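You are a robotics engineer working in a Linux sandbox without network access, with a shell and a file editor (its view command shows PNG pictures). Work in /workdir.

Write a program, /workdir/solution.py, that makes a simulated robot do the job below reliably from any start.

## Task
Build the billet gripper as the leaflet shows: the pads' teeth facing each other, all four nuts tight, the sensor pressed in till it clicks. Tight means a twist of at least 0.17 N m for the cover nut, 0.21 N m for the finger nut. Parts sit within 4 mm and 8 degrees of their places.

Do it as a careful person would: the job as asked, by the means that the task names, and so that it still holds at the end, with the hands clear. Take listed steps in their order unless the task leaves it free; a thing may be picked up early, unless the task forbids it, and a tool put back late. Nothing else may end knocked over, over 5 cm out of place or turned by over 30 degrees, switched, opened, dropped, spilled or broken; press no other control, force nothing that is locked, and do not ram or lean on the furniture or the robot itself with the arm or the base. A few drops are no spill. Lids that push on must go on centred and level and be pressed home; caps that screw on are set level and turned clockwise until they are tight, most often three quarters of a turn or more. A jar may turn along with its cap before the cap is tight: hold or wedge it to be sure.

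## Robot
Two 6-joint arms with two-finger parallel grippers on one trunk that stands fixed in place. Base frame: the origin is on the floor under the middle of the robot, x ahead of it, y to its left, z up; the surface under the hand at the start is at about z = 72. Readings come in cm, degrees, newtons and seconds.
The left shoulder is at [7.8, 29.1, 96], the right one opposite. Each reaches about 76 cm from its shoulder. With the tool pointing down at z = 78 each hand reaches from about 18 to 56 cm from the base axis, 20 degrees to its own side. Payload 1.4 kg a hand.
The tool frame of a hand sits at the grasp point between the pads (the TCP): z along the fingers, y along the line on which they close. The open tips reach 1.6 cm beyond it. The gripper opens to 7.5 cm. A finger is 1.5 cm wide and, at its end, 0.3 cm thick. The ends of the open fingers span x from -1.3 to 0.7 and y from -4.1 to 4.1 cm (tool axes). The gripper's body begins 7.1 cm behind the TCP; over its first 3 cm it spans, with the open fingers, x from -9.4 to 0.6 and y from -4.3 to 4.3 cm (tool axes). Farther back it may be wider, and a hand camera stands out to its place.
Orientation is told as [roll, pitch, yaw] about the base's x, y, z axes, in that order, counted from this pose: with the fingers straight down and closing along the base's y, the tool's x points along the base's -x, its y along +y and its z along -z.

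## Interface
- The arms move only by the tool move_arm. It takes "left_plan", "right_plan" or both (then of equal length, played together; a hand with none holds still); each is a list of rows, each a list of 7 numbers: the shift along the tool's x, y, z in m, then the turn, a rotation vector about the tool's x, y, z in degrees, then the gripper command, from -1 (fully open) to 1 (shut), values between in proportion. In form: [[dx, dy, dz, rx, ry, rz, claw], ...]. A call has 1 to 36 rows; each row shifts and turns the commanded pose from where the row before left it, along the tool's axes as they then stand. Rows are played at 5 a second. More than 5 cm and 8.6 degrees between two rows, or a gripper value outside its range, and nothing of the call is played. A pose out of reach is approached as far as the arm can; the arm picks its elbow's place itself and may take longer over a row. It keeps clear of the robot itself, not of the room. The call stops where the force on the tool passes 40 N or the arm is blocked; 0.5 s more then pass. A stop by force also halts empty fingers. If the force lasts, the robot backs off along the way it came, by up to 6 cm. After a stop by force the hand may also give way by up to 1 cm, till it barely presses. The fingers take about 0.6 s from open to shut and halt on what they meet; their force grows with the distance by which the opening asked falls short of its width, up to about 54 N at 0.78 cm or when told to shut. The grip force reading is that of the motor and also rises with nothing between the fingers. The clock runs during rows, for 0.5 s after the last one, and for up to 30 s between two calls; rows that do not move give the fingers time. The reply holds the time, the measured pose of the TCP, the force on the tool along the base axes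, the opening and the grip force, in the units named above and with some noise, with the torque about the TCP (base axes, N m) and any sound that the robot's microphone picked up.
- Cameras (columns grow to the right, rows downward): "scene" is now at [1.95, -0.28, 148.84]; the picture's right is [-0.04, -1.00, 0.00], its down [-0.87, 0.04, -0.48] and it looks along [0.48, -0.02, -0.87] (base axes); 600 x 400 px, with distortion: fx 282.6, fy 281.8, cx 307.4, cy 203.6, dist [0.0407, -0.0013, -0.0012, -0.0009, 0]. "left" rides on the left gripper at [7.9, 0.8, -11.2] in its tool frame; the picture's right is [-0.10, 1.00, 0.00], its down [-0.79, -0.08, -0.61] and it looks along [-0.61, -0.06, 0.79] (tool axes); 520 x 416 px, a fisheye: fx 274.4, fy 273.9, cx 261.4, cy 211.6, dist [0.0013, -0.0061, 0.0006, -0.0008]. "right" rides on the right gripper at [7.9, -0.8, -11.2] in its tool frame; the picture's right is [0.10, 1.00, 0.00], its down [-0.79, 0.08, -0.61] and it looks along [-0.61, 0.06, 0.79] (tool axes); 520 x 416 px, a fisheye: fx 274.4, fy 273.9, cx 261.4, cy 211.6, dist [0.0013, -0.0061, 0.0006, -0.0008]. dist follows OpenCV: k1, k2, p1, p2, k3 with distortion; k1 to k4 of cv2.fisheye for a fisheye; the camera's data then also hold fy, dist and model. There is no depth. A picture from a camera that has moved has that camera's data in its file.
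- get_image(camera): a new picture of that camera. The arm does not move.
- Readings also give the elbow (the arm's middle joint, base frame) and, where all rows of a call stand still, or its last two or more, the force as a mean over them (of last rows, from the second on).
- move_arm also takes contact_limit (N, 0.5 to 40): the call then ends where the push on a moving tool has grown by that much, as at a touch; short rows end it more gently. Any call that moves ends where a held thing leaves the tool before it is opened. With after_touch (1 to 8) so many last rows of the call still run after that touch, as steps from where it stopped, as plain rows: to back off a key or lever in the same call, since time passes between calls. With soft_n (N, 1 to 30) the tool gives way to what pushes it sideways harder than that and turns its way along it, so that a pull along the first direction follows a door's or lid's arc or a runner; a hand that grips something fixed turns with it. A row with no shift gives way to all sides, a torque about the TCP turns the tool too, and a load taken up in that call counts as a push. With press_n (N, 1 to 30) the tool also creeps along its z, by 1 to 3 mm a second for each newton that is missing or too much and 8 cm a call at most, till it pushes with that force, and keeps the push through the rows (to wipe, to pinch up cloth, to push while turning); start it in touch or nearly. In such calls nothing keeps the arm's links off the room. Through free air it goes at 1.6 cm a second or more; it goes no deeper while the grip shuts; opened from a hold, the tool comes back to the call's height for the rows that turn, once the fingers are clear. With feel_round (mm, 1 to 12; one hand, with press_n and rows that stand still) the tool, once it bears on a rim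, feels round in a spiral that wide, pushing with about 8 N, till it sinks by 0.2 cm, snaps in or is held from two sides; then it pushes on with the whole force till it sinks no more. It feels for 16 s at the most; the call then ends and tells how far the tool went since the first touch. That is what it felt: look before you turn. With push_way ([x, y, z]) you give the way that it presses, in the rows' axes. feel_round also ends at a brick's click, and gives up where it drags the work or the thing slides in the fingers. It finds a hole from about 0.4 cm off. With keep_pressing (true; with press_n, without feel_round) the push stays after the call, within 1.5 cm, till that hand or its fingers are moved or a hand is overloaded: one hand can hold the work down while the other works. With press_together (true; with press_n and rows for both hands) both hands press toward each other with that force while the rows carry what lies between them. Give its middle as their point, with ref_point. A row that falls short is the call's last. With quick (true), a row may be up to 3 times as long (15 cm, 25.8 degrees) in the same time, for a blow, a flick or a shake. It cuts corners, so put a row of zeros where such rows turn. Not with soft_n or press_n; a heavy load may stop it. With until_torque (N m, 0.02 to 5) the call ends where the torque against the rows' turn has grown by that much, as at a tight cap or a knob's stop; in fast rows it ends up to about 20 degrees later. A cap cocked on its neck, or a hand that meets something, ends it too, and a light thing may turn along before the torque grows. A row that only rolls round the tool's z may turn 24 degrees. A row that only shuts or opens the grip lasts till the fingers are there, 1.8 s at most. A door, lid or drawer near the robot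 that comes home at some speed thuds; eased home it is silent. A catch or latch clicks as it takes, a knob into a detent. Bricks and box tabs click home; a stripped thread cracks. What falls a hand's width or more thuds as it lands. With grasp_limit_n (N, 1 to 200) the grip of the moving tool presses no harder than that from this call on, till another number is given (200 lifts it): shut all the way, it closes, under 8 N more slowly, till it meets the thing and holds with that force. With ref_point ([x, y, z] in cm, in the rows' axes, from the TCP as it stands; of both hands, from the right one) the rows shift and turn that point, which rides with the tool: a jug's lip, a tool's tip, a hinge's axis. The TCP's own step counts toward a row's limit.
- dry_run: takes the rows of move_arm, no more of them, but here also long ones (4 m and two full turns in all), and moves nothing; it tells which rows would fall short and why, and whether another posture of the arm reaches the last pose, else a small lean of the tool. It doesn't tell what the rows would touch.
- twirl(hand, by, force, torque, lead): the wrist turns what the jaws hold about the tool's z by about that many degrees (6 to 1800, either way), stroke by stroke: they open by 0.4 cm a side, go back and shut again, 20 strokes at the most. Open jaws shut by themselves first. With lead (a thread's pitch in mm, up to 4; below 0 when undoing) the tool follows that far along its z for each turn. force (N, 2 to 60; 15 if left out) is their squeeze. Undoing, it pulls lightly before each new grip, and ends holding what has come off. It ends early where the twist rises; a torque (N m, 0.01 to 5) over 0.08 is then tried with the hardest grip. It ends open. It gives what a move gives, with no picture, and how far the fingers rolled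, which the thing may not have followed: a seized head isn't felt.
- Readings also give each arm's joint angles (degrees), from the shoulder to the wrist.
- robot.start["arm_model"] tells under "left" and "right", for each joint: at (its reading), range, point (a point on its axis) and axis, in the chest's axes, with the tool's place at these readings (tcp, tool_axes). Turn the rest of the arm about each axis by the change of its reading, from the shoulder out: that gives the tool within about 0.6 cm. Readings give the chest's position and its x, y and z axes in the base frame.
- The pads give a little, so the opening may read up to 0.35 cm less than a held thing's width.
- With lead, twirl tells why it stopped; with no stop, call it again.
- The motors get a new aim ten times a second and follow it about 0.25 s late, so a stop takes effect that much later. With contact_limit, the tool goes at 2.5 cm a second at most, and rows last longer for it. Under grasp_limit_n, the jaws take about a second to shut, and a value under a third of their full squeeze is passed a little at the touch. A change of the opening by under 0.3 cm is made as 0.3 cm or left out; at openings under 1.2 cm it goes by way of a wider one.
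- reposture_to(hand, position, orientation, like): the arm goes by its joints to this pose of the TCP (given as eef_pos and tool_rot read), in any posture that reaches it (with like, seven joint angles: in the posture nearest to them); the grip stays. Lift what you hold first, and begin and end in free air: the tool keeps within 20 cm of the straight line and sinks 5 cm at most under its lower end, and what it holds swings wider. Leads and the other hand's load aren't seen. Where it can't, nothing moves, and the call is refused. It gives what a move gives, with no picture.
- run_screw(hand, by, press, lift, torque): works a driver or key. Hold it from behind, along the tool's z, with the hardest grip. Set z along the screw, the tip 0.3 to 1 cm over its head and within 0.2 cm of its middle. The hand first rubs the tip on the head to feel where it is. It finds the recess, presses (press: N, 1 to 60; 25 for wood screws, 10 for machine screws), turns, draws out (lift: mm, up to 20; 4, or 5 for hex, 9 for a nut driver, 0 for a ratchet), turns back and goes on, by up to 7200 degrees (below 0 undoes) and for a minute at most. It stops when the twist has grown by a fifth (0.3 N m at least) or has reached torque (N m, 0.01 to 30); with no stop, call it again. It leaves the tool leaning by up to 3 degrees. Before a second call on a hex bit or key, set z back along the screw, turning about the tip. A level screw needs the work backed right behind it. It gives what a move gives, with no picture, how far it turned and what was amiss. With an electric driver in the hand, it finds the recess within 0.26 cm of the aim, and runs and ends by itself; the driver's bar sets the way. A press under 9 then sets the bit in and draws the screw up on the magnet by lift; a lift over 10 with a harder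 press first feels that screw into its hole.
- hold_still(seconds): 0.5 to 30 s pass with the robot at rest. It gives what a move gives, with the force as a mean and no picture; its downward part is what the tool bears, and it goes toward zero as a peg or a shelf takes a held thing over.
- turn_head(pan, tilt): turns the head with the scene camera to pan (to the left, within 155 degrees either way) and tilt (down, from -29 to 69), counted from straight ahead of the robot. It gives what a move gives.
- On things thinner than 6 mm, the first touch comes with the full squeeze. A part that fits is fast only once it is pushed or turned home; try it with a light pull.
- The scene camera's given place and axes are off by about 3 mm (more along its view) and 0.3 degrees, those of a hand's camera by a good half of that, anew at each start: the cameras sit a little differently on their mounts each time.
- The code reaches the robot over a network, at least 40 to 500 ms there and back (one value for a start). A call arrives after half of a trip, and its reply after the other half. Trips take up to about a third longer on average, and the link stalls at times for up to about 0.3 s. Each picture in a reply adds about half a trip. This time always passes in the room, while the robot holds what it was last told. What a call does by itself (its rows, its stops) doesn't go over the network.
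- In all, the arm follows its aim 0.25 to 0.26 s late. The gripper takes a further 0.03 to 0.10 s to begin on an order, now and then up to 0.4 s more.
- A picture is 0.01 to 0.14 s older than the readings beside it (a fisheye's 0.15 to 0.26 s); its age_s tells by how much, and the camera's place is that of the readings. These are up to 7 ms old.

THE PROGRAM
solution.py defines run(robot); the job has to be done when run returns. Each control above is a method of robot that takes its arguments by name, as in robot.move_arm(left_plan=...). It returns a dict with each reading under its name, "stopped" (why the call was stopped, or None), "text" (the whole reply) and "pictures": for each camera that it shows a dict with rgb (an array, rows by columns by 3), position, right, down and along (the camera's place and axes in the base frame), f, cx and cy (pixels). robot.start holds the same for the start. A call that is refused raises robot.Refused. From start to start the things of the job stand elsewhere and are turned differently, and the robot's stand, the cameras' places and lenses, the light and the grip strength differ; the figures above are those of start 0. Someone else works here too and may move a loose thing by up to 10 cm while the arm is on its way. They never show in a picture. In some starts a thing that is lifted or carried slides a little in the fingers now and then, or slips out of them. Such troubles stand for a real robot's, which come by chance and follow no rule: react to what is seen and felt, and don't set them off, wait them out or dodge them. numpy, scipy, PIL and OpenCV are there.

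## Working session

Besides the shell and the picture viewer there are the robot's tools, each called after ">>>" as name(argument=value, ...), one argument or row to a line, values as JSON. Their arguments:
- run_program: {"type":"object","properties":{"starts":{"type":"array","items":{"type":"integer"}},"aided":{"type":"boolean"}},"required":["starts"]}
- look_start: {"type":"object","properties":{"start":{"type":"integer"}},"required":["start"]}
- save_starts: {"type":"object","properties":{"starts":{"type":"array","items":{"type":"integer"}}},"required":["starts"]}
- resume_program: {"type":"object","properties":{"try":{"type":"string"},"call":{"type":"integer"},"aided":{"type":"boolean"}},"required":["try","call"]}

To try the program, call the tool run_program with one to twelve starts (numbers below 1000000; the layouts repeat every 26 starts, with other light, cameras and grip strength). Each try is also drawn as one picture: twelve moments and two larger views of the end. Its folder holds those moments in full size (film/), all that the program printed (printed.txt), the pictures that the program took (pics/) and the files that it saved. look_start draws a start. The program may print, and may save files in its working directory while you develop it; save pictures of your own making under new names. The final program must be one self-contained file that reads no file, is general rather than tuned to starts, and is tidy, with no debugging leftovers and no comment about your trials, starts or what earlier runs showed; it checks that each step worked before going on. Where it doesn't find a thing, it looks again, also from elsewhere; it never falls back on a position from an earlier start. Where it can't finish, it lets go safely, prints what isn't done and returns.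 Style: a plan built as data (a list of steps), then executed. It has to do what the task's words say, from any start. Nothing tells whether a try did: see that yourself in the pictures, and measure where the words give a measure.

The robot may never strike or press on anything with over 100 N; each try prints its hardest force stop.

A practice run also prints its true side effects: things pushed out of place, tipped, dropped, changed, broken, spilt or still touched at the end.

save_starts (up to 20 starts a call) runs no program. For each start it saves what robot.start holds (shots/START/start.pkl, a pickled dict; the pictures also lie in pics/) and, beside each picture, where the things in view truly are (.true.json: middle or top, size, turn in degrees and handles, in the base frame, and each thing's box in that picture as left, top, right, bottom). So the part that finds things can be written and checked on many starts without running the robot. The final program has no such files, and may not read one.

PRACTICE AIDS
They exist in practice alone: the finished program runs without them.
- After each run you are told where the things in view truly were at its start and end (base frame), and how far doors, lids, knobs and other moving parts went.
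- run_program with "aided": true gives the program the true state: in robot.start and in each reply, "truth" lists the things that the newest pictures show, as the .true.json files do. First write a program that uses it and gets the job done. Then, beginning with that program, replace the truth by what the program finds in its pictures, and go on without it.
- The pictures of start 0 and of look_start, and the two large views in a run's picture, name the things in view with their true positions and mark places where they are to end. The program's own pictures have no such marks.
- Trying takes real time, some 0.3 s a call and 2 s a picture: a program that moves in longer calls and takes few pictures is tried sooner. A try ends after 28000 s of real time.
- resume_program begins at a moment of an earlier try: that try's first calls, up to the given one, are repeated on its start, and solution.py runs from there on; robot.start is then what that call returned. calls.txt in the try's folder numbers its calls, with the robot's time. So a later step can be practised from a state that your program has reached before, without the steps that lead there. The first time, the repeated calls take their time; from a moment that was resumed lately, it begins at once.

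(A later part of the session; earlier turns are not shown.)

```bash
cd /workdir && cat src/8_nuts*.py src/9_steps*.py; cat dev.py | head -120
```

```text
# ---------------------------------------------------------------- nuts

TURNS = 6.2
PITCH = {COVER_NUT: 0.1, FINGER_NUT: 0.125}


class Stroke:
    """A hand's hold on a nut, and the headings through which it can turn it clockwise."""

    def __init__(self, arm, held, headings, costs, seat):
        self.arm, self.held, self.headings, self.costs, self.seat = arm, held, headings, costs, seat

    def tool(self, heading, height):
        return pose(self.seat()[:3, 3] + height * UP) @ turn('z', heading) @ self.held

    def sweep(self, start, end, height, lag=(0, 0, 0)):
        way = np.linspace(start, end, 2 + int(abs(end - start) / 7.6))[1:]
        why = self.arm.follow(*(self.arm.reading_for(pose(lag) @ self.tool(heading, height)) for heading in way))
        if why:
            raise Trouble('the %s hand was stopped: %s' % (self.arm.name, why))


def plan_stroke(holds, span, seat, rise, obstacles):
    """Of these arms and tool poses in the nut's frame, the one that turns the nut far with little strain."""
    headings, best = np.arange(180, -181, -5), (-np.inf, None)
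    for arm, held in holds:
        tools = np.array([pose(seat()[:3, 3]) @ turn('z', heading) @ held for heading in headings])
        costs = posture_cost(arm, tools, rise, 3.0)
        free = costs < 6
        free[free] = obstacles.clearance(tools[free], span + 0.9) > 0.02
        for limit in (1.5, 2, 2.5, 3, 4, 6):
            for first, last in np.flatnonzero(np.diff(np.r_[0, free & (costs < limit), 0])).reshape(-1, 2):
                merit = min(5 * (last - first - 1), 170) - 20 * limit
                if merit > best[0] and last - first > 5:
                    best = merit, Stroke(arm, held, headings[first:last], costs[first:last], seat)
    if best[1] is None:
        raise Trouble('there is no room to turn the nut')
    return best[1]


class Builder(Fitter):
    """Does the steps of the plan."""

    def get_ready(self):
        self.survey()
        self.built['housing'] = self.housing
        for arm in self.arms:
            self.calibrate(arm)
            self.park(arm)
        trace('done', self, 0)

    def finish(self):
        """Leaves the hands empty and clear of the work."""
        if any(arm.load or arm.claw > 0.9 for arm in self.arms):
            self.recover()
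        self.park(*self.arms)

    def place(self, step, short=0.0):
        """Lowers a part onto its seat, or till it is this far short of it."""
        if self.reclaim(step, short):
            return
        carry = self.fetch(step)
        lowest = short + carry.grasp.grip.short
        for _ in range(3):
            if self.insert(step, self.line_up(step, carry.arm, carry.target.thing, lowest), lowest):
                return self.leave(step, carry, short)
        raise Trouble('the %s does not go in' % step.name)

    def come_down(self, arm, thing, goal, opening):
        """Brings the open jaws down round a fitted part; `goal` gives the tool's pose from what is known by then."""
        arm.open_to(opening)
        self.travel(arm, shift(z=2.3) @ goal())
        self.look(arm, thing)
        arm.settle(shift(z=2) @ goal(), within=(0.15, 0.4, 2))
        self.reach(arm, goal(), (0.15, 0.25, 2))

    def grip_fitted(self, thing, holds, width):
        """Grips a fitted part in the easiest and most upright of these ways; gives the arm."""
        obstacles, options, tools = self.obstacles(thing), [], thing.pose @ holds
        for arm in self.arms:
            costs = posture_cost(arm, tools, 2.5, 3.0) + np.abs(tilt_of(tools) - 10) / 8
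            costs[obstacles.clearance(tools, width + 1.2) < 0.05] = np.inf
            options.append((costs.min(), arm.side, arm, holds[costs.argmin()]))
        cost, _, arm, held = min(options)
        trace('grip fitted', cost, arm.name, tilt_of(held))
        if not np.isfinite(cost):
            raise Trouble('the %s is out of reach' % thing.step.name)
        self.come_down(arm, thing, lambda: thing.pose @ held, width + 1.2)
        self.squeeze(arm, thing, width)
        return arm

    @staticmethod
    def squeeze(arm, thing, width, force=200):
        arm.set_jaws(0, grasp_limit_n=force)
        if not -0.45 < arm.opening - width < 0.25:
            raise Trouble('the jaws miss the %s' % thing.step.name)

    def fit_pad(self, step):
        """Puts a pad on its finger, and by the pad turns the finger back as far as its nut has dragged it round."""
        self.place(step)
        pad, finger = self.built[step.name], self.built[step.support]
        holds = np.array([aim((0, 0, 1.1), heading, tilt) @ shift(z=-TIP) for heading in (90, -90) for tilt in range(-10, 56, 5)])
        for k in range(4):
            off = (inverse(self.housing.pose) @ pad.pose - place_in_housing(step))[1, 3]
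            trace('pad off', off)
            if abs(off) < 0.2 + 0.04 * k:
                return
            arm = self.grip_fitted(pad, holds, 3.0)
            start, way = apply(arm.tool(), (0, 0, TIP)), -np.sign(off) * self.housing.pose[:3, 1]
            for force in np.arange(2, 14, 0.6):
                arm.push(force * way - 1.5 * UP)
                trace('straighten', force, apply(arm.tool(), (0, 0, TIP)) - start, arm.reply[arm.name + '_force'])
                if (apply(arm.tool(), (0, 0, TIP)) - start) @ way > abs(off) + 0.1 * (k + 1):
                    break
            arm.play(arm.q, pace=0.4)
            self.let_go(arm, 4.2)
            for thing, play in ((self.built[finger.step.support], 1.0), (finger, 2.0), (pad, 0.7)):
                self.settle_in(thing, 0, 0.4, play)
            self.withdraw(arm)
            if not self.confirm(arm, pad):
                raise Trouble('the %s is not seen in its place' % step.name)
        raise Trouble('the %s stays off to one side' % step.name)

    def screw(self, step):
        """Puts a nut on its stud and tightens it."""
        if not self.reclaim(step, TURNS * PITCH[step.kind]):
            self.start_thread(step)
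        self.tighten(step)

    @staticmethod
    def find_stud(aim_at, level):
        """Feels the stud's top with the nut held off centre, then taps about until the nut sinks lower than that."""
        aim_at.poise(level)
        felt = [aim_at.tap(level, (0, 0.4))]
        level = felt[0][2]
        for _ in range(24):
            felt.sort(key=lambda stop: stop[2])
            felt.append(aim_at.tap(level, felt.pop(0)[:2] if felt[0][2] < aim_at.rim - 0.24 else None))
            if felt[-1][2] < aim_at.rim - 0.24:
                return True
        return False

    def start_thread(self, step):
        carry = self.fetch(step)
        arm, nut, thread = carry.arm, carry.arm.load, TURNS * PITCH[step.kind]
        for _ in range(3):
            stroke = plan_stroke([(arm, inverse(nut.pose))], arm.width, lambda: shift(z=thread) @ self.seat(step), step.rise,
                                 self.obstacles())
            easiest = stroke.headings[np.argmin(stroke.costs - stroke.headings / 100)]
            trace('stroke', tilt_of(stroke.held), stroke.headings[[0, -1]], easiest)
            aim_at = self.line_up(step, arm, stroke.tool(easiest, 0) @ nut.pose, thread)
            if gap(stroke.held, inverse(nut.pose))[1] < 10 and self.find_stud(aim_at, step.rise):
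                self.park(self.other(arm))
                stroke.held = inverse(nut.pose)
                stroke.sweep(easiest, stroke.headings[0], -0.4)
                stroke.sweep(*stroke.headings[[0, -1]], -0.6)
                low = aim_at.off()[2]
                trace('turned', aim_at.off())
                aim_at.swing(low + 1.5)
                trace('pulled', aim_at.off())
                if aim_at.off()[2] < low + 0.7:
                    return self.leave(step, carry, thread - 0.05)
            self.knowledge.loosen(nut, spread(0.3, 0, 0.3, 0, 2, 0))
        raise Trouble('the %s does not take the thread' % step.name)

    def tighten(self, step):
        nut, width, pitch = self.built[step.name], step.kind.grips[0].width, PITCH[step.kind]
        height = (inverse(self.seat(step)) @ nut.pose)[2, 3]
        self.settle_in(self.built[step.clamps], 0, 2)
        holds = [(arm, shift(z=0.1) @ grasp.held) for arm in self.arms for grasp in grasps(step.kind)
                 if grasp.grip is step.kind.grips[0] and -11 < tilt_of(grasp.held) < 56]
        stroke = plan_stroke(holds, width, lambda: self.seat(step), 2.5, self.obstacles(nut))
        arm, first, last = stroke.arm, stroke.headings[0], stroke.headings[-1]
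        trace('stroke', arm.name, tilt_of(stroke.held), first, last, height)
        self.come_down(arm, nut, lambda: stroke.tool(first, height), width + 1.1)
        careful, firm, lag = 0, 0, np.zeros(3)
        for _ in range(int(10 * 360 / (first - last))):
            heading, force, tight = first, None, False
            while heading > last and not tight:
                if force != (200 if careful else 35):
                    force = 200 if careful else 35
                    self.squeeze(arm, nut, width, force)
                angle = min(heading - last, 4 if careful else max(15, 360 * (height / pitch - 0.7)))
                stroke.sweep(heading, heading - angle, height)
                heading, height = heading - angle, max(height - pitch * angle / 360, 0)
                trace('stroke', heading, height * 10, arm.opening, arm.twist(), arm.reply[arm.name + '_torque'], arm.miss(stroke.tool(heading, height), (0, 0, TIP))[:3])
                firm += careful and arm.twist() > step.torque + 0.1
                tight = careful and arm.twist() > step.torque + (0.2 if firm < 12 else 0.1)
                careful = 6 if arm.twist() > 0.2 else max(careful - 1, 0)
                self.settle_in(nut, 0 if tight else height)
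            self.let_go(arm, width + 1.1)
            if tight:
                self.settle_in(self.built[step.clamps], 0, 0.4, 2)
                self.withdraw(arm)
                if self.confirm(arm, nut):
                    return
                raise Trouble('the %s is stiff before it is down' % step.name)
            stroke.sweep(last, first, height, lag)
            lag += 0.7 * np.clip(arm.miss(stroke.tool(first, height), (0, 0, TIP))[:3], -0.4, 0.4)
            trace('start', arm.miss(stroke.tool(first, height), (0, 0, TIP))[:3])
            arm.settle(stroke.tool(first, height), within=(0.35, 0.4, 3), tries=3)
        raise Trouble('the %s does not get tight' % step.name)

    def press(self, step):
        """Stands the sensor in its bracket, then takes it from above and presses it in till it clicks."""
        self.place(step, 0.2)
        sensor, width = self.built[step.name], step.kind.grips[0].width
        holds = [aim((0, 0, 4.1), heading, tilt) @ shift(z=-TIP) for heading in range(-180, 180, 10) for tilt in range(-10, 51, 5)]
        arm, clicked = self.grip_fitted(sensor, np.array(holds), width), False
        for force in range(4, 35, 3):
            arm.push(-force * UP)
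            trace('push', force, arm.reply[arm.name + '_force'], arm.opening)
            if clicked:
                break
            clicked = 'snap' in arm.reply['text'] or 'click' in arm.reply['text']
        arm.play(arm.q, pace=0.4)
        self.let_go(arm, width + 1.2)
        self.settle_in(sensor, 0 if clicked else 0.2)
        self.withdraw(arm, 2.5)
        if not (clicked and self.confirm(arm, sensor)):
            raise Trouble('the sensor has not clicked in')

# ---------------------------------------------------------------- the plan

def at(x, y, z, heading=0):
    return shift(x, y, z) @ turn('z', heading)


# The seat is counted in the support's frame; `rise` is how far over it the part first meets the work.
Step = namedtuple('Step', 'name action kind support seat rise clamps torque', defaults=(None, 0))
STEPS = [
    Step('piston', Builder.place, PISTON, 'housing', at(0, 0, 2.7), 3.76),
    Step('left slider', Builder.place, SLIDER, 'housing', at(0, 3.98, 4.5, 90), 1.96),
    Step('right slider', Builder.place, SLIDER, 'housing', at(0, -3.98, 4.5, 90), 1.96),
    Step('cover', Builder.place, COVER, 'housing', at(0, 0, 6.49, 90), 3.1),
    Step('left cover nut', Builder.screw, COVER_NUT, 'housing', at(0, 8.62, 7.5), 1.05, 'cover', 0.17),
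    Step('right cover nut', Builder.screw, COVER_NUT, 'housing', at(0, -8.62, 7.5), 1.05, 'cover', 0.17),
    Step('left finger', Builder.place, FINGER, 'left slider', at(0, 3.96, 3.05, 180), 2.55),
    Step('right finger', Builder.place, FINGER, 'right slider', at(0, 3.96, 3.05, 180), 2.55),
    Step('left finger nut', Builder.screw, FINGER_NUT, 'left slider', at(0, 0, 4.55), 1.1, 'left finger', 0.21),
    Step('right finger nut', Builder.screw, FINGER_NUT, 'right slider', at(0, 0, 4.55), 1.1, 'right finger', 0.21),
    Step('left pad', Builder.fit_pad, PAD, 'left finger', at(0.41, -3.695, 0.55, 0), 1.15),
    Step('right pad', Builder.fit_pad, PAD, 'right finger', at(-0.41, -3.695, 0.55, 180), 1.15),
    Step('sensor', Builder.press, SENSOR, 'housing', at(-4.09, -8.22, 4.15), 1.69),
]


def persist(builder, action, tries=10):
    """Does something, and after each mishap tidies up and does it again."""
    for k in range(tries):
        try:
            if k:
                builder.recover()
            return action()
        except (Trouble, ValueError, builder.robot.Refused) as trouble:
            print('Trouble: %s.' % trouble)
            trace('trouble', builder)
    raise Trouble('gave up after %d tries' % tries)


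def run(robot):
    builder, todo = Builder(robot), list(STEPS)
    try:
        persist(builder, builder.get_ready)
        persist(builder, lambda: builder.clear_for(STEPS))
        while todo:
            persist(builder, lambda: todo[0].action(builder, todo[0]))
            print('Done: %s.' % todo.pop(0).name)
            trace('done', builder, len(STEPS) - len(todo))
    except Trouble as trouble:
        print('Not done: %s (%s).' % (', '.join(step.name for step in todo), trouble))
    try:
        persist(builder, builder.finish, 3)
    except Trouble as trouble:
        print('The hands could not be put away (%s).' % trouble)
"""development helpers: tracing, drawing, state saving"""
import sys,pickle,time,os,traceback
import main
from main import *
np.set_printoptions(precision=2,suppress=True,linewidth=220)
class Spy:
    def __init__(s,robot): s._r=robot; s.calls=0; s.start=robot.start; s.Refused=robot.Refused; s.truth=None; s.npic=0; s.time=0
    def __getattr__(s,n):
        if n.startswith('_'): raise AttributeError(n)
        f=getattr(s._r,n)
        def g(**k):
            r=f(**k); s.calls+=1; s.npic+=n=='get_image'; s.time=r.get('time',s.time)
            if r.get("truth"): s.truth=r["truth"]
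            extra=[l for l in r['text'].split('\n') if not l.startswith(('left','right','chest','head','time','stops so'))]
            if extra and n!='get_image': print('   #%d %s: %s'%(s.calls,n,extra))
            return r
        return g
TRUE={'piston':'piston','slider':'slider','cover':'plate','cover nut':'cover nut','finger':'gripper finger','finger nut':'finger nut','pad':'pad','sensor':'sensor'}
ROUTE=[]; QUIET=set(); SPY=[None]; SAVE=[True]
def overlay(picture,items,size=420,gain=1.4):
    a=np.clip(255*(picture.rgb[:,:,::-1]/255.*gain)**0.8,0,255).astype(np.uint8)
    U=np.vstack([picture.outline(sh,T,o)[1] for sh,T,o in items]+[np.zeros((0,2))]); h,w=a.shape[:2]
    c=(max(0,int(U[:,0].min())-14),max(0,int(U[:,1].min())-14),min(w,int(U[:,0].max())+14),min(h,int(U[:,1].max())+14)) if len(U) else (0,0,w,h)
    k=size/max(c[2]-c[0],c[3]-c[1]); a=cv2.resize(a[c[1]:c[3],c[0]:c[2]],None,fx=k,fy=k,interpolation=cv2.INTER_CUBIC)
    for u in (U-c[:2]+.5)*k-.5: cv2.circle(a,(int(u[0]*16),int(u[1]*16)),13,(0,0,255),-1,cv2.LINE_AA,4)
    return a[::-1,::-1].copy() if picture.fisheye else a
def trace(what,*a):
    c=SPY[0].calls if SPY[0] else 0
    if what=='measure':
        picture,thing,fit,blur,surprise=a
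        if SPY[0] and picture.arm:
            with open('meas.pkl','ab') as f: pickle.dump(dict(c=c,arm=picture.arm.name,q=picture.arm.q,cmd=picture.arm.command,mount=picture.arm.mount,kind=thing.kind.name,held=thing.holder and thing.holder.name,T=fit.pose,told=fit.told,quality=fit.quality,npic=SPY[0].npic),f)
        if thing.kind.name not in QUIET or surprise>3.5 or fit.quality<.55: print('  #%d %s sees %s%s q%.2f n%d blur %.1f surprise %.1f'%(c,picture.arm.name[0] if picture.arm else 'head',thing.kind.name,'(held)' if thing.holder else '',fit.quality,fit.amount,blur,surprise))
        if SAVE[0]:
            os.makedirs('m',exist_ok=True); im=overlay(picture,[(thing.kind.shape,fit.pose,thing)]); cv2.putText(im,'%d q%.2f'%(c,fit.quality),(3,14),0,.5,(0,255,255),1); cv2.imwrite('m/%04d_%s.jpg'%(c,thing.kind.name.replace(' ','')),im)
    elif what=='route': ROUTE.append(a[0]); del ROUTE[:-18]
    elif what=='trouble': save(a[0],'t%d'%c); traceback.print_exc(limit=-4,file=sys.stdout) if 'free way' in str(sys.exc_info()[1]) else 0
    elif what=='done':
        save(a[0],str(a[1]))
        if a[1]==0: stock(a[0])
        else: tru(a[0],TRUE[STEPS[a[1]-1].kind.name])
    else: print('#%d'%c,what,*[np.round(x,2) if isinstance(x,(float,np.floating)) else x for x in a])
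main.trace=trace
def spy(robot): SPY[0]=Spy(robot); return SPY[0]
KINDS={k.name:k for k in PARTS+(HOUSING,BLOCK)}
class P(pickle.Pickler):
    def persistent_id(s,o):
        if isinstance(o,Kind): return o.name
        if isinstance(o,Spy): return 'robot'
        if isinstance(o,Step): return '#'+o.name
class U(pickle.Unpickler):
    def persistent_load(s,i): return SPY[0] if i=='robot' else next(s for s in STEPS if s.name==i[1:]) if i[0]=='#' else KINDS[i]
def save(b,tag):
    with open('state_%s.pkl'%tag,'wb') as f: P(f).dump((b,SPY[0].calls))
    print('== saved',tag,'at call',SPY[0].calls,'time',SPY[0].time,'real %.0f'%(time.time()-T0))
def load(run,tag):
    b,c=U(open('/workdir/runs/%s/state_%s.pkl'%(run,tag),'rb')).load()
    if SPY[0]: SPY[0].calls=c
    K=b.knowledge
    if len(K.errors)<K.SIZE:
        ix=np.r_[0:30,36:66,72:K.SIZE]; e=np.zeros(K.SIZE); e[ix]=K.errors; D=np.zeros((K.SIZE,K.SIZE)); D[np.ix_(ix,ix)]=K.doubt; K.errors,K.doubt=e,D
        b.arms[0].slot=slice(0,36); b.arms[1].slot=slice(36,72)
        for t in K.things: t.slot=slice(t.slot.start+12,t.slot.stop+12)
    b.knowledge.arms=b.arms; b.__class__=Builder
    for a in b.arms: a.barred=getattr(a,'barred',[]); a.backlash=getattr(a,'backlash',np.zeros(6)); a.rest=aim((22,54*a.side,99),55*a.side,0)
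    if not hasattr(b,'paper'): b.paper=np.zeros(EXTENT,bool)
    b.lost=getattr(b,'lost',[]); b.last_seen=getattr(b,'last_seen',{}); b.refuted=getattr(b,'refuted',[]); b.upset=getattr(b,'upset',set())
    for t in b.knowledge.things: t.missed=getattr(t,"missed",[]); t.failures=getattr(t,"failures",0)
    for s in STEPS:
        if s.name in b.built: b.built[s.name].step=s
    return b
def fresh(robot):
    b=Builder(robot); b.survey(); b.built['housing']=b.housing; stock(b)
    for a in b.arms: b.calibrate(a); b.park(a)
    print(b.housing.pose[:3,3],heading(b.housing.pose),[b.knowledge.errors[a.slot][[0,1,2,3,4,5,24,25,26]] for a in b.arms])
    return b
def tru(b,name):
    for t in SPY[0].truth or []:
        if name in t['name']: print('   TRUE',t['name'],t['centre'],t['yaw'],t['tilt'])
def heading(T,k=0): return np.arctan2(T[1,k],T[0,k])/RAD
def stock(b):
    print('stock:','; '.join('%s %.2f %s %.0f'%(t.kind.name,t.score,t.centre().round(1),heading(t.world(),2*(t.kind is SENSOR))) for t in b.knowledge.things))
T0=time.time()

def meas(run):
    out=[]
    with open('/workdir/runs/%s/meas.pkl'%run,'rb') as f:
        while True:
            try: out.append(pickle.load(f))
            except EOFError: return out

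_play=Arm.play; LOUD=[False]
def play(self,*c,**k):
    c0,q0=self.command.copy(),self.q.copy(); r=_play(self,*c,**k)
    with open('play.pkl','ab') as f: pickle.dump(dict(c=SPY[0].calls,arm=self.name,c0=c0,q0=q0,c1=self.command.copy(),q1=self.q.copy(),n=len(c),k=k,load=self.load and self.load.kind.name,force=self.reply[self.name+'_force'],torque=self.reply[self.name+'_torque'],opening=self.opening),f)
    if LOUD[0]: print('   #%d dc'%SPY[0].calls,self.command-c0,'dq',self.q-q0,'lag',self.command-self.q)
    return r
Arm.play=play
def plays(run):
    out=[]
    with open('/workdir/runs/%s/play.pkl'%run,'rb') as f:
        while True:
            try: out.append(pickle.load(f))
            except EOFError: return out
_follow=Arm.follow
def follow(self,*r,**k):
    a=r[-2] if len(r)>1 else self.q; res=_follow(self,*r,**k)
    if r:
      with open('follow.pkl','ab') as f: pickle.dump(dict(c=SPY[0].calls,arm=self.name,a=a,b=r[-1],q=self.q,cmd=self.command,k=k,load=self.load and self.load.kind.name,com=None if self.load is None else apply(self.load.pose,self.load.kind.middle),by=sys._getframe(1).f_code.co_name+'/'+sys._getframe(2).f_code.co_name),f)
    return res
Arm.follow=follow
def logs(run,name):
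    out=[]
    try:
      with open('/workdir/runs/%s/%s.pkl'%(run,name),'rb') as f:
        while True: out.append(pickle.load(f))
    except (EOFError,FileNotFoundError): return out
def snap(b,a,name,point=None,r=70,k=4):
    p=b.picture(a); im=np.clip(255*(p.rgb[:,:,::-1]/255.*1.4)**0.75,0,255).astype(np.uint8)
    if point is not None:
```

```bash
cd /workdir && cat src/4_state*.py; sed -n 120,200p dev.py; cat t54.py
```

```text
# ---------------------------------------------------------------- what is known

class Thing:
    """One thing. While a hand holds it, its pose is counted in that hand's tool frame."""

    def __init__(self, kind, T, slot):
        self.kind, self.pose, self.slot, self.missed, self.failures = kind, T, slot, [], 0
        self.holder, self.fitted, self.verified, self.score, self.step = None, False, False, 1.0, None

    def world(self):
        return self.pose if self.holder is None else self.holder.tool() @ self.pose

    def centre(self):
        return apply(self.world(), self.kind.middle)

    def credit(self):
        """How well it matched when last seen; a close look counts for more."""
        return self.score + 0.06 * self.verified


class Knowledge:
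    """A Kalman filter over the errors of the arms and cameras and the poses of the things."""

    # Per arm: joint offsets, sag under load, backlash, errors that pass with the posture, camera mount, arm mount.
    OFFSET, SAG, PLAY, PASSING, MOUNT, BASE = (slice(k, k + 6) for k in range(0, 36, 6))
    ARM_MEANS = np.array([[0] * 6, [0, 0.045, 0.025, 0.28, 0.42, 0.1], [-0.17, 0, 0, 0, 0, 0], [0] * 6, [0] * 6,
                          [0, 0.06, -0.19, 0.001, -0.01, 0]])
    ARM_SIGMAS = np.array([[0.2, 0.3, 0.25, 0.4, 0.3, 2], [0, 0.02, 0.02, 0.1, 0.12, 0.05],
                           [0.05, 0.02, 0.02, 0.03, 0.03, 0.03], [0.085, 0.045, 0.055, 0.08, 0.095, 0.06],
                           [0.13, 0.13, 0.3, 0.003, 0.003, 0.003], [0.2, 0.2, 0.12, 0.002, 0.004, 0]])
    # An offset of the wrist or the elbow comes with other offsets, and a shift of the arm, that make up for it at the tips.
    LINKED = np.array([[0, 0.2, -0.28, 2.6, 0, 0, 0.94, 0.05, -0.18], [0.52, 0, 0, 0, 1.6, 0, 0, -0.15, 0],
                       [0, -0.14, 0.4, 0, 0, 0, 0.2, -0.08, 0.04]])
    HEAD = slice(72, 78)
    SIZE = 78 + 6 * 24

    def __init__(self):
        self.errors, self.doubt, self.things, self.arms = np.zeros(self.SIZE), np.zeros((self.SIZE, self.SIZE)), [], []
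        self.head_moved()

    def add_arm(self, arm):
        """Makes room for an arm's errors; gives their slot."""
        slot, mirror, linked = slice(36 * len(self.arms), 36 * len(self.arms) + 36), np.ones(36), np.zeros((3, 36))
        mirror[self.BASE] = 1, arm.side, 1, arm.side, 1, 1
        linked[:, self.OFFSET], linked[:, self.BASE][:, :3] = self.LINKED[:, :6], self.LINKED[:, 6:]
        self.errors[slot] = mirror * self.ARM_MEANS.ravel()
        self.doubt[slot, slot] = np.diag(self.ARM_SIGMAS.ravel() ** 2) + (mirror * linked).T @ (mirror * linked)
        self.arms.append(arm)
        return slot

    def redefine(self, slot, J, noise):
        """From now on the slot's error is J times the old errors, plus noise."""
        rows = J @ self.doubt
        self.doubt[slot], self.doubt[:, slot] = rows, rows.T
        self.doubt[slot, slot] = rows @ J.T + noise

    def pick(self, slot, factor=np.eye(6)):
        J = np.zeros((6, self.SIZE))
        J[:, slot] = factor
        return J

    def head_moved(self):
        self.errors[self.HEAD] = 0
        self.redefine(self.HEAD, np.zeros((6, self.SIZE)), spread(0.3, 0.3, 0.5, 0.3, 0.3, 0.3))

    def passing(self, arm):
        return slice(arm.slot.start + self.PASSING.start, arm.slot.start + self.PASSING.stop)

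    def arm_moved(self, arm, change):
        slot, kept = self.passing(arm), np.exp(-np.abs(change) / [1, 15, 15, 15, 15, 15] - np.abs(change).sum() / 90)
        self.errors[slot] *= kept
        self.redefine(slot, self.pick(slot, np.diag(kept)), np.diag((1 - kept ** 2) * self.ARM_SIGMAS[3] ** 2))

    def distrust(self, arm, factor):
        """In this posture the arm is farther off than usual."""
        self.doubt[self.passing(arm), self.passing(arm)] += np.diag((factor * self.ARM_SIGMAS[3]) ** 2)

    def tool(self, arm):
        """The true tool pose, and its twist in the base frame for each error."""
        T, points, axes = chain(arm.side, arm.true_joints())
        J = np.zeros((6, self.SIZE))
        J[:, arm.slot][:, :24] = adjoint(arm.base()) @ np.vstack([np.cross(points, axes).T, axes.T]) * RAD @ arm.error_terms()
        J[:, arm.slot][:, self.BASE] = adjoint(pose(shoulder(arm.side)))
        return arm.base() @ T, J

    def camera(self, arm, picture):
        if arm is None:
            T = picture.told @ twist(self.errors[self.HEAD])
            return T, self.pick(self.HEAD, adjoint(T))
        T, J = self.tool(arm)
        T = T @ arm.mount @ twist(self.errors[arm.slot][self.MOUNT])
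        J[:, arm.slot][:, self.MOUNT] = adjoint(T)
        return T, J

    def frame(self, thing):
        T, J = (np.eye(4), 0) if thing.holder is None else self.tool(thing.holder)
        T = T @ thing.pose
        return T, J + self.pick(thing.slot, adjoint(T))

    def add(self, kind, T):
        used = {thing.slot.start for thing in self.things}
        start = next(k for k in range(self.HEAD.stop, self.SIZE, 6) if k not in used)
        self.things.append(Thing(kind, T, slice(start, start + 6)))
        return self.things[-1]

    def lay(self, thing, T, noise, support=None):
        """The thing stands at T, give or take the noise in level axes, on the same table as the support."""
        thing.holder, thing.pose = None, T
        level = adjoint(inverse(T) @ pose(apply(T, thing.kind.nose if thing.fitted else thing.kind.middle)))
        J = np.zeros((6, self.SIZE))
        if support is not None:
            J = adjoint(inverse(T)) @ self.frame(support)[1] if thing.fitted \
                else self.pick(support.slot, level @ np.diag([0, 0, 1, 0, 0, 0]))
        self.redefine(thing.slot, J, level @ noise @ level.T)

    def hold(self, thing, arm, meant, held, noise):
        """The jaws, meant to stand at a pose, have centred and squared the thing; in their plane it has stayed put."""
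        (tool, tool_J), tips, kept = self.tool(arm), shift(z=TIP), np.array([1, 0, 1, 0, 1, 0])
        J = kept[:, None] * adjoint(inverse(tool @ tips)) @ (self.frame(thing)[1] - tool_J)
        off = twist(kept * untwist(inverse(tool @ tips) @ meant @ tips))
        thing.holder, thing.pose = arm, tips @ off @ inverse(held @ tips)
        about = adjoint(inverse(thing.pose) @ tips)
        self.redefine(thing.slot, about @ J, about @ noise @ about.T)

    def loosen(self, thing, noise, *riders):
        """A thing may have moved, with what rides on it: about the fingertips if it is held, else about its middle."""
        pivot = shift(z=TIP) if thing.holder else thing.pose @ pose(thing.kind.middle)
        J = sum(self.pick(moved.slot, adjoint(inverse(moved.pose) @ pivot).T) for moved in (thing, *riders))
        self.doubt += J.T @ noise @ J

    def expect_fingertips(self, arm):
        camera = arm.mount @ twist(self.errors[arm.slot][self.MOUNT])
        H = np.zeros((6, self.SIZE))
        H[:, arm.slot][:, self.MOUNT] = -adjoint(camera)
        return inverse(camera), H, H @ self.doubt @ H.T + spread(0.06, 0.04, 0.06, 0.4, 0.4, 0.4)

    def expect(self, arm, picture, thing):
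        """Where the camera should see the thing, how that hangs on the errors, and how sure it is."""
        camera, camera_J = self.camera(arm, picture)
        T, J = self.frame(thing)
        H = adjoint(inverse(T)) @ (J - camera_J)
        seen = inverse(camera) @ T
        middle = apply(seen, thing.kind.middle)
        bias = spread(*[2e-4 * np.linalg.norm(middle)] * 3, *[1.5 / thing.kind.size.max()] * 3)
        bias[:3, :3] += np.outer(middle, middle) * (0.1 / thing.kind.size.max() ** 1.15 + 0.02 * (thing.kind.size[1] < 4)) ** 2
        about = adjoint(inverse(seen) @ pose(middle))
        return seen, H, H @ self.doubt @ H.T + about @ bias @ about.T

    def learn(self, expected, H, doubt, fit):
        gain = self.doubt @ H.T @ np.linalg.inv(doubt)
        change = gain @ untwist(inverse(expected) @ fit.pose)
        self.doubt -= gain @ (doubt - np.linalg.inv(np.linalg.inv(doubt) + fit.told)) @ gain.T
        self.doubt = (self.doubt + self.doubt.T) / 2
        self.errors[:self.HEAD.stop] += change[:self.HEAD.stop]
        for thing in self.things:
            thing.pose = thing.pose @ twist(change[thing.slot])


# ---------------------------------------------------------------- arms

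TIP = 0.95
WIDEST = 7.5


def read_pose(place, angles):
    return pose(place, Rotation.from_euler('xyz', angles, degrees=True).as_matrix()) @ DOWN


class Arm:
    """One arm. It keeps track of the commanded joints, since the soft joints rest off their command."""

    def __init__(self, robot, name, knowledge):
        self.robot, self.name, self.side, self.knowledge = robot, name, SIDES[name], knowledge
        self.slot = knowledge.add_arm(self)
        self.q, self.load, self.claw, self.mount, self.width, self.barred = None, None, -1.0, None, 0.0, []
        self.backlash, self.rest = np.zeros(6), aim((22, 54 * self.side, 99), 55 * self.side, 0)
        self.read(robot.start)
        self.command = self.q

    def note(self, reply):
        for arm in self.knowledge.arms:
            arm.read(reply)

    def read(self, reply):
        self.reply = reply
        self.told = read_pose(reply[self.name + '_eef_pos'], reply[self.name + '_tool_rot'])
        q = joints(self.side, self.told)
        if not np.isfinite(q).all():
            q = np.delete(np.array(reply[self.name + '_joint angles'], float), 2)
        if self.q is not None:
            change = q - self.q
            self.knowledge.arm_moved(self, change)
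            self.backlash = np.where(np.abs(change) > 3, 0.4 * np.sign(change), np.clip(self.backlash + change / 0.2, -1, 1))
        self.q, self.opening = q, reply[self.name + '_opening']

    def error_terms(self, q=None):
        """How the joints' errors follow from the filter's, as the arm stands or at rest in another posture."""
        lag = self.command - self.q if q is None else np.zeros(6)
        load = gravity_load(self.side, self.q if q is None else q) - STIFFNESS * lag
        play = 0.35 * np.tanh(lag / 0.2) + 0.65 * self.backlash * (q is None)
        return np.hstack([np.eye(6), np.diag(load), np.diag(play), np.eye(6)])

    def error(self, q=None):
        return self.error_terms(q) @ self.knowledge.errors[self.slot][:24]

    def true_joints(self):
        return self.q + self.error()

    def base(self):
        """The motion that takes the arm from its nominal mount to its true one."""
        return pose(shoulder(self.side)) @ twist(self.knowledge.errors[self.slot][Knowledge.BASE]) @ pose(-shoulder(self.side))

    def tool(self, q=None):
        """The true tool pose, now or at one or many sets of true joint angles."""
        return self.base() @ forward(self.side, self.true_joints() if q is None else q)

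    def joints_at(self, tools):
        return joints(self.side, inverse(self.base()) @ tools)

    def out(self):
        return gap(self.tool(), self.rest)[0] > 5

    def reading_for(self, T):
        """The joint readings at which the tool truly has this pose."""
        q = self.joints_at(T)
        return q - self.error(q) if np.isfinite(q).all() else q

    def room_at(self, tools):
        """Roughly how many degrees the joints are from a limit, from the robot's body or from a posture that failed."""
        q = self.joints_at(tools) - self.knowledge.errors[self.slot][Knowledge.OFFSET]
        distance = np.minimum(from_body(forward(self.side, q)) - 1.6, from_body(tools) - 0.6)
        return np.fmin.reduce([room(q), 1 + 4 * distance, *(np.abs(q - barred).max(-1) - 8 for barred in self.barred)])

    def bar(self, T):
        self.barred.append(self.reading_for(T))

    def resync(self):
        """Makes the command known again after the robot has changed it, by setting it to the reading."""
        asked = self.q
        try:
            self.note(self.robot.reposture_to(hand=self.name, position=list(self.reply[self.name + '_eef_pos']),
                                              orientation=list(self.reply[self.name + '_tool_rot'])))
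            self.command = asked
        except self.robot.Refused:
            pass

    def rows(self, poses):
        return [[*map(float, untwist(inverse(a) @ b) / [100, 100, 100, RAD, RAD, RAD]), self.claw] for a, b in zip(poses, poses[1:])]

    def gets_past(self, corners):
        """Whether the robot would let this arm go through these true joint angles, for all the other arm."""
        corners = np.array([self.command] + [q - self.error(q) for q in corners])
        along = np.r_[0, np.cumsum(np.abs(np.diff(corners, axis=0)) @ [3, 3, 2, 1, 1, 1] + 1)]
        way = np.array([np.interp(np.linspace(0, along[-1], 37), along, angles) for angles in corners.T]).T
        return 'other arm' not in self.robot.dry_run(**{self.name + '_plan': self.rows(forward(self.side, way))})['text']

    def play(self, *commands, pace=1.0, wait=0, **options):
        """Moves through joint commands in a straight line from each to the next; tells why it stopped, if it did."""
        poses = [forward(self.side, self.command)]
        for command in commands:
            command = np.clip(command, LOWEST, HIGHEST)
            change = command - self.command
            steps = 1
            while True:
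                stretch = [forward(self.side, self.command + change * k / steps) for k in range(steps + 1)]
                worst = max(max(np.divide(gap(a, b), (4.5, 8.0))) for a, b in zip(stretch, stretch[1:])) / pace
                if worst <= 1:
                    break
                steps = int(steps * worst) + 1
            poses += stretch[1:]
            self.command, last = command, change / steps
        if commands and wait > 1:
            poses[-1:-1] = [forward(self.side, self.command - last * k) for k in (0.45, 0.15)]
        poses += poses[-1:] * wait
        rows = self.rows(poses)
        for first in range(0, len(rows), 36):
            self.note(self.robot.move_arm(**{self.name + '_plan': rows[first:first + 36]}, **options))
            if self.reply['stopped']:
                why = self.reply['stopped']
                for arm in self.knowledge.arms:
                    arm.command = arm.q
                    arm.resync()
                return why
        return None

    def strain(self, q, force, point):
        """How far the joints give under a force, in N, on a point of the tool."""
        return jacobian(self.side, q, point)[:3].T @ force / (100 * RAD * STIFFNESS)

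    def push(self, force, point=(0, 0, TIP)):
        """Leans with a point of the tool on what it touches."""
        self.play(self.q + self.trail(self.q, 0) + self.strain(self.q, force, point), pace=0.3, wait=2)

    def twist(self):
        """The clockwise torque about the vertical that the tool applies: from the joints' give and from the motors."""
        J = jacobian(self.side, self.q, (0, 0, TIP)) / RAD
        J[:3] /= 100
        lag = self.command - self.q
        lag[3:] -= np.clip(lag, -FRICTION, FRICTION)[3:]
        noise, usual = np.diag((STIFFNESS * [0.3, 0.5, 0.8, 0.5, 0.3, 0.15]) ** 2), np.diag([9, 9, 9, 0.25, 0.25, 1])
        wrench = usual @ J @ np.linalg.solve(J.T @ usual @ J + noise, STIFFNESS * lag)
        return (self.reply[self.name + '_torque'][2] - wrench[5]) / 2

    def trail(self, q, way):
        """How far the command has to be ahead of the joints to move them one way or the other."""
        load = np.zeros(6)
        if self.load is not None:
            load = self.strain(q, -UP * self.load.kind.weight, apply(self.load.pose, self.load.kind.middle))
        return way * (FRICTION + GEAR_LOSS * np.abs(gravity_load(self.side, q) / STIFFNESS + load)) - load

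    def follow(self, *readings, **options):
        """Moves the joints through these readings, taking up their friction before each leg."""
        commands, start = [self.command], self.q
        for goal in readings:
            way = np.clip((goal - start) / 0.3, -1, 1)
            taut = start + self.trail(start, way)
            if np.abs(taut - commands[-1]).max() > 0.35 and np.abs(goal - start).max() < 15:
                commands.append(taut)
            commands.append(goal + self.trail(goal, way))
            start = goal
        return self.play(*commands[1:], **options)

    def open_to(self, opening):
        """Sets the jaws' opening for the moves that follow."""
        self.claw = float(np.clip(1 - 2 * opening / WIDEST, -1, 1))

    def set_jaws(self, opening, grasp_limit_n=200):
        self.open_to(opening)
        return self.play(wait=2, grasp_limit_n=grasp_limit_n)

    def miss(self, goal, point):
        """The shift of a point of the tool, and the turn, that are still needed to reach a tool pose."""
        tool = self.tool()
        return np.r_[apply(goal, point) - apply(tool, point), untwist(goal @ inverse(tool))[3:]]

    def nudge(self, change):
        """Turns some joints a little, and leaves the commands of the others as they are."""
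        way = np.sign(change)
        lag = way * np.maximum(way * self.trail(self.q, 0.8 * way), way * (self.command - self.q))
        return self.play(np.where(way, self.q + change + lag, self.command), pace=0.4, wait=1)

    def settle(self, goal, point=(0, 0, TIP), within=(0.08, 0.12, 1.0), tries=5):
        """Brings a point of the tool to its place, leaving a joint alone where its jerk would do more harm than good."""
        scale = np.array([within[0], within[0], within[1], *[within[2] * RAD] * 3])
        jerk = np.array([0.12, 0.15 + 0.25 * ramp(self.q[2], 75, 40), 0.2, 0.15, 0.12, 0.12])
        for _ in range(tries):
            miss = self.miss(goal, point) / scale
            J = jacobian(self.side, self.true_joints(), point) / scale[:, None]
            options = [(miss @ miss, np.zeros(6))]
            for used in ([3], [4], [3, 4], [3, 4, 5], [2, 3, 4], [1, 3, 4], [1, 3, 4, 5], [0, 1, 3, 4, 5], [1, 2, 3, 4, 5], range(6)):
                change = np.zeros(6)
                change[used] = np.linalg.lstsq(J[:, used], miss, rcond=None)[0]
                change *= np.linalg.norm(J * change, axis=0) > 0.4
                options.append((np.sum((miss - J @ change) ** 2) + np.sum((J * jerk * (change != 0)) ** 2), change))
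            change = min(options, key=lambda option: option[0])[1]
            if np.abs(miss).max() < 1 or not change.any() or self.nudge(change):
                return

    def glide(self, goal, pace=0.5, **options):
        """Moves the tool along a straight line."""
        start = self.tool()
        way = np.r_[goal[:3, 3] - start[:3, 3], untwist(inverse(start) @ goal)[3:]]
        steps = 1 + int(max(np.divide(gap(start, goal), (4.0, 7.0))) / pace)
        readings = [self.reading_for(pose(way[:3] * k) @ start @ twist(np.r_[0, 0, 0, way[3:] * k]))
                    for k in np.arange(1, steps + 1) / steps]
        if not np.isfinite(readings).all():
            raise Trouble('a straight move is out of reach')
        return self.follow(*readings, **options)

    def links(self, q=None):
        """Points along the arm from the shoulder to the fingertips."""
        tool, points, _ = chain(self.side, self.true_joints() if q is None else q)
        return apply(self.base(), np.vstack([points[1:5], apply(tool, [(-4.4, 0, -8), (0, 0, 0), (7.9, 0, -11.2)])]))

    def carried(self):
        """Points on what the hand holds, in the tool's frame."""
        return np.zeros((0, 3)) if self.load is None else apply(self.load.pose, self.load.kind.shape.points[::3])

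    def lowest(self, tools):
        """The height of the lowest point of the hand and its load, for each tool pose."""
        return (tools[:, 2, :3] @ np.vstack([HULL, self.carried()]).T).min(1) + tools[:, 2, 3]

    def balls(self, q=None):
        """The arm, its hand and what that holds, as centres and radii."""
        ends = np.c_[self.links(q), [6, 6, 5, 4.5, 6, 4.3, 3]]
        balls = np.linspace(ends[[0, 1, 2, 3, 4, 4]], ends[[1, 2, 3, 4, 5, 6]], 6).reshape(-1, 4)
        if self.load is None:
            return balls
        held = apply(self.tool(q) @ self.load.pose, self.load.kind.shape.points[::12])
        return np.vstack([balls, np.c_[held, np.full(len(held), 0.5)]])

    def shape(self):
        """The arm above the gripper, coarsely, in the base frame."""
        s, cube = Shape(), np.vstack([square(-1, 1, -1, 1, -1), square(-1, 1, -1, 1, 1)])
        ends = self.links()
        for a, b, half in ((0, 1, 5), (1, 2, 5), (2, 3, 4), (3, 4, 3.5), (4, 6, 2)):
            s.solid('dark', ends[a] + half * cube, ends[b] + half * cube)
        return s

    if point is not None:
        u=p.project(apply(inverse(b.camera(p)),point)); im=cv2.resize(cv2.getRectSubPix(im,(2*r,2*r),(float(u[0]),float(u[1]))),None,fx=k,fy=k,interpolation=cv2.INTER_CUBIC)
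    cv2.imwrite('s_%s.png'%name,im[::-1,::-1] if a else im)

def go(robot,run=None,k=0,upto=13):
    robot=spy(robot); QUIET.update(KINDS)
    if run is None: return main.run(robot)
    b=load(run,str(k))
    if k==0: persist(b,lambda:b.clear_for(STEPS))
    for i in range(k,upto):
        persist(b,lambda:STEPS[i].action(b,STEPS[i])); trace('done',b,i+1)
    if upto==13: b.finish()
    return b

NM={'wedge piston':PISTON,'cover plate':COVER,'jaw slider':SLIDER,'gripper finger':FINGER,'toothed pad':PAD,'cover nut':COVER_NUT,'finger nut':FINGER_NUT,'jaw sensor':SENSOR}
def verdict():
    r=SPY[0]; r.get_image(camera='scene'); T=r.truth or []
    c=[t for t in T if t['name']=='cover plate']
    if not c: return 'no cover seen'
    h=min((shift(*c[0]['centre'][:2],72)@turn('z',a) for a in (0,-45,45)),key=lambda h:abs((heading(h)+90-c[0]['yaw']+90)%180-90)); out=[]
    for s in STEPS:
        p=apply(h@place_in_housing(s),s.kind.middle); o=[np.array(t['centre'])-p for t in T if NM.get(t['name']) is s.kind]
        d=min(o,key=np.linalg.norm) if o else None
        if d is None or np.linalg.norm(d)>.22: out.append('%s %s'%(s.name,'unseen' if d is None else d.round(1)))
    return '; '.join(out)
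def full(robot,*a,**k):
    import resource
    keep=sys.stdout; sys.stdout=open('log.txt','w',buffering=1)
    try: go(robot,*a,**k); v=verdict()
    except Exception: traceback.print_exc(file=sys.stdout); v='CRASH '+traceback.format_exc()[-300:]
    sys.stdout.close(); sys.stdout=keep
    L=[l.strip()[:110] for l in open('log.txt') if l.startswith(('Trouble','Not done','The hands'))]
    print('\n'.join(L[:8])); print('OFF:',v,'| cpu %.0f real %.0f MB %.0f'%(time.process_time(),time.time()-T0,resource.getrusage(0).ru_maxrss/1e3))

def tumble(b,thing,k):
    """practice only: lays a thing in rest k"""
    kind=thing.kind
    def plan(fav=None):
        ob=b.obstacles(thing); options=grasps(kind,[kind.rests[kind.attitude(thing.pose)],kind.rests[k]]); after=[g._replace(tool=g.held,span=g.grip.width) for g in options]; best=None
        sites=b.free_spots(thing,[kind.rests[k]],3,5)[0]
        for a in b.arms:
            s=site_costs(kind,[thing.pose],a,options,ob,2.5); e=site_costs(kind,sites,a,after,ob,3.0); tot=s[0]+e[0]-.7*(a is fav)
            i,g=np.unravel_index(tot.argmin(),tot.shape)
            if np.isfinite(tot[i,g]) and (best is None or tot[i,g]<best.cost):
                A=thing.pose@s[1][0,g]; B=sites[i]@e[1][i,g]
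                best=Carry(tot[i,g],a,options[g],Stop(A,A@options[g].tool,s[2][0,g]),Stop(B,B@after[g].tool,e[2][i,g]),False)
        return best
    for _ in range(3):
        c=plan()
        if not c: print('no plan to tumble',kind.name,k); return False
        c=b.take(thing,c,plan)
        if c: b.set_down(c.arm,c.target); return True
        thing=min(b.loose(kind),key=lambda t:np.linalg.norm(t.centre()-thing.centre()))
def shots(b,thing,tag):
    """practice only: close pictures for offline work"""
    point=thing.centre(); arm=min(b.arms,key=lambda a:np.linalg.norm(shoulder(a.side)-point)); out=[]
    tools,costs=(np.concatenate(p) for p in zip(*(b.viewpoints(arm,point,d) for d in (21,26)))); rays=(tools@arm.mount)[:,:3,3]-point; seen=[]
    for _ in range(3):
        nov=np.min([np.linalg.norm(rays-r,axis=1) for r in seen]+[np.full(len(rays),12)],0); k=np.argmax(nov-costs-8*ramp(rays[:,2]/np.linalg.norm(rays,axis=1),.8,.2)); seen.append(rays[k])
        arm.claw=-1.; b.travel(arm,tools[k]); p,_=b.look(arm); b.screen(p,loose=False); cam=b.camera(p); p.arm=None; p.screens=[(None,*s[1:]) for s in p.screens]
        tr=min((t for t in SPY[0].truth if NM.get(t['name']) is thing.kind),key=lambda t:np.linalg.norm(np.array(t['centre'])-point))
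        out.append(dict(p=p,cam=cam,kind=thing.kind.name,pose=thing.pose.copy(),truth=tr,table=b.table()))
    print('SHOT',tag,thing.kind.name,thing.kind.attitude(thing.pose),point,tr['centre'],tr['yaw'],tr['tilt'])
    pickle.dump(out,open('shot_%s.pkl'%tag,'wb'))
from dev import *
import glob,re
for f in sorted(glob.glob('runs/07[2-9]_*/log.txt')+glob.glob('runs/080_*/log.txt')):
    r=f.split('/')[1]; L=open(f).read().split('\n'); P=None
    for i,l in enumerate(L):
        if l.startswith('Trouble') and ('left the tool' in l or 'slipped' in l):
            c=int(re.search(r'saved t(\d+)',L[i+1])[1]); P=P or logs(r,'play'); b=load(r,'t%d'%c)
            a=[a for a in b.arms if a.load]
            if not a: continue
            a=a[0]; nxt=[p['opening'] for p in P if p['arm']==a.name and p['c']>c][:1]
            print(r[4:],c,'left' if 'left the tool' in l else 'SLIP',a.load.kind.name,a.width,a.opening,nxt,'z %.1f'%a.load.centre()[2],'d %.0f'%np.linalg.norm((a.load.centre()-b.housing.centre())[:2]))
```

```bash
cd /workdir && timeout 500 python t54.py 2>&1 | tail -40; grep -n "SLIDER\s*=" -A14 src/2_shapes*.py | head -60; grep -n "def slider" -A22 src/2_shapes*.py
```

```text
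start58 926 left pad 2.93 0.0 [1.01] z 75.3 d 26
start69 275 left cover nut 2.25 0.0 [0.99] z 78.4 d 11
start70 268 left cover nut 2.26 0.0 [1.0] z 75.0 d 22
start61 118 left slider 0.67 0.0 [1.01] z 78.7 d 14
start61 762 left finger 2.74 0.0 [1.01] z 76.8 d 22
start73 180 left slider 2.75 0.66 [1.66] z 77.2 d 27
start73 198 left slider 2.75 0.66 [1.66] z 77.6 d 27
start73 1176 left pad 2.95 0.0 [1.0] z 82.7 d 15
start75 112 SLIP slider 2.12 1.52 [2.52] z 85.1 d 3
start77 733 left finger 2.72 0.0 [0.99] z 75.1 d 22
start78 229 left cover 5.56 0.0 [1.01] z 76.3 d 26
start78 826 left finger nut 3.04 0.0 [1.01] z 76.4 d 24
start82 53 left finger 2.12 0.0 [1.01] z 75.3 d 23
start82 78 left finger 2.74 0.0 [1.01] z 79.7 d 22
start89 59 left piston 1.1 0.0 [0.99] z 82.5 d 14
start89 161 left slider 2.75 0.66 [1.65] z 77.7 d 18
start89 308 left cover nut 2.24 0.0 [0.99] z 81.8 d 11
start89 1101 left pad 2.95 0.0 [0.99] z 79.1 d 19
start95 889 left pad 2.93 0.0 [0.99] z 79.2 d 12
start97 160 left slider 2.73 0.0 [1.01] z 78.0 d 35
start103 1082 left pad 2.94 0.0 [1.01] z 81.4 d 13
start103 1178 left sensor 1.26 0.0 [1.01] z 78.7 d 18
start107 1661 left finger 2.73 0.0 [1.0] z 75.1 d 26
start107 1902 left finger nut 3.08 0.0 [1.0] z 75.0 d 32
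start110 279 left cover nut 2.23 0.0 [1.01] z 76.1 d 19
start111 63 left piston 1.09 0.0 [0.99] z 83.2 d 11
start111 195 left slider 2.75 0.65 [1.67] z 77.8 d 22
start122 77 left finger nut 3.06 0.0 [1.0] z 75.2 d 7
start122 912 left finger 2.73 0.0 [1.0] z 81.3 d 19
start122 1452 left pad 2.95 0.0 [1.0] z 76.7 d 19
start123 888 left pad 2.92 0.0 [0.99] z 74.9 d 29
start124 630 left finger 2.74 0.0 [0.99] z 77.4 d 19
start125 590 left finger 2.72 0.0 [1.0] z 76.7 d 27
start125 653 left finger 2.12 0.0 [1.0] z 75.9 d 35
start127 116 SLIP slider 2.13 1.57 [2.58] z 81.8 d 4
start127 1038 SLIP slider 2.77 1.51 [2.52] z 77.6 d 43
start127 1170 left slider 2.77 0.0 [1.01] z 80.7 d 11
284:SLIDER = Kind('slider', slider_shape(), 2, (0, 180), 2.5, [np.eye(4), turn('x', 90), turn('y', 90), turn('y', 119)], proof=0.46, grips=[
285-    Grip((0, 0, 3.05), 0, 2.1), Grip((0, 0, 3.05), 90, 2.74),
286-    *(Grip((0, 0, 5.2), across, 0.72, 2, short=None) for across in range(0, 180, 15))])
287-COVER = Kind('cover', cover_shape(), 1, (0, 180), 2.6, grips=[
288-    *(Grip((x, 0, 0.9), 0, 5.6, abs(x) / 2) for x in (0, -2, 2, -4, 4)), Grip((0, 0, 1.2), 90, 4.58, 6, short=0.8),
289-    *edge_grips(6, 0, 1.05, 0, 5.6, 7), *edge_grips(7.5, 0, 1.05, 0, 5.6, 12), *edge_grips(7.8, 0, 1.2, 90, 4.39, 9)])
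290-NUT_ATTITUDES = [np.eye(4), turn('y', 90), turn('y', 180)]
291-COVER_NUT = Kind('cover nut', nut_shape('dark', 1.165, 1.4, 0.33), 2, ROUND, 0.2, NUT_ATTITUDES, proof=0.48, grips=[
292-    Grip((0, 0, 1.05), 0, 2.4), *edge_grips(0.6, 0, 1.25, 0, 2.4)])
293-FINGER_ATTITUDES = [np.eye(4), turn('x', 2.2) @ turn('y', 90), turn('x', 2.2) @ turn('y', -90), turn('x', -90), turn('x', -178.6)]
294-FINGER = Kind('finger', finger_shape(), 2, (0,), 0.6, FINGER_ATTITUDES, nose=(0, 3.96, 0), lean=5, proof=0.53, grips=[
295-    Grip((0, 3.96, 0.95), 90, 2.78), Grip((0, 0.2, 0.95), 90, 2.16, short=None),
296-    *(Grip((0, 0.2, 0.95), 90, 2.16, 2 + abs(skew) / 20, skew, None) for skew in (-40, -20, 20, 40)),
297-    *(Grip((0, PINS[1], 1.45), across, 0.46, 7, short=None) for across in (-50, -25, 0, 25, 50))])
298-FINGER_NUT = Kind('finger nut', nut_shape('yellow', 1.567, 1.5, 0.42), 2, ROUND, 0.3, NUT_ATTITUDES, [
145:def slider_shape():
146-    s = Shape()
147-    s.box('grey', -2.45, 2.45, -1.25, 1.25, 0, 1.85)
148-    s.box('grey', -1.37, 1.37, -1.05, 1.05, 1.85, 3.05)
149-    s.box('grey', -0.77, 0.77, -0.77, 0.77, 3.05, 4.35)
150-    s.rod('grey', 0.36, 4.35, 5.6, rims='top')
151-    return s
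152-
153-
154-def cover_shape():
155-    s = Shape(0.25)
156-    s.box('grey', -10, 10, -2.8, 2.8, 0, 1)
157-    s.hole(0, 0, 0.69, 1)
158-    for side in (1, -1):
159-        s.hole(side * 8.61, 0, 0.36, 1)
160-        s.window(square(side * 3.95 - 1.66, side * 3.95 + 1.66, -1.19, 1.19, 1))
161-    return s
162-
163-
164-PINS = (-2.74, -4.65)
165-
166-
167-def finger_shape():
```

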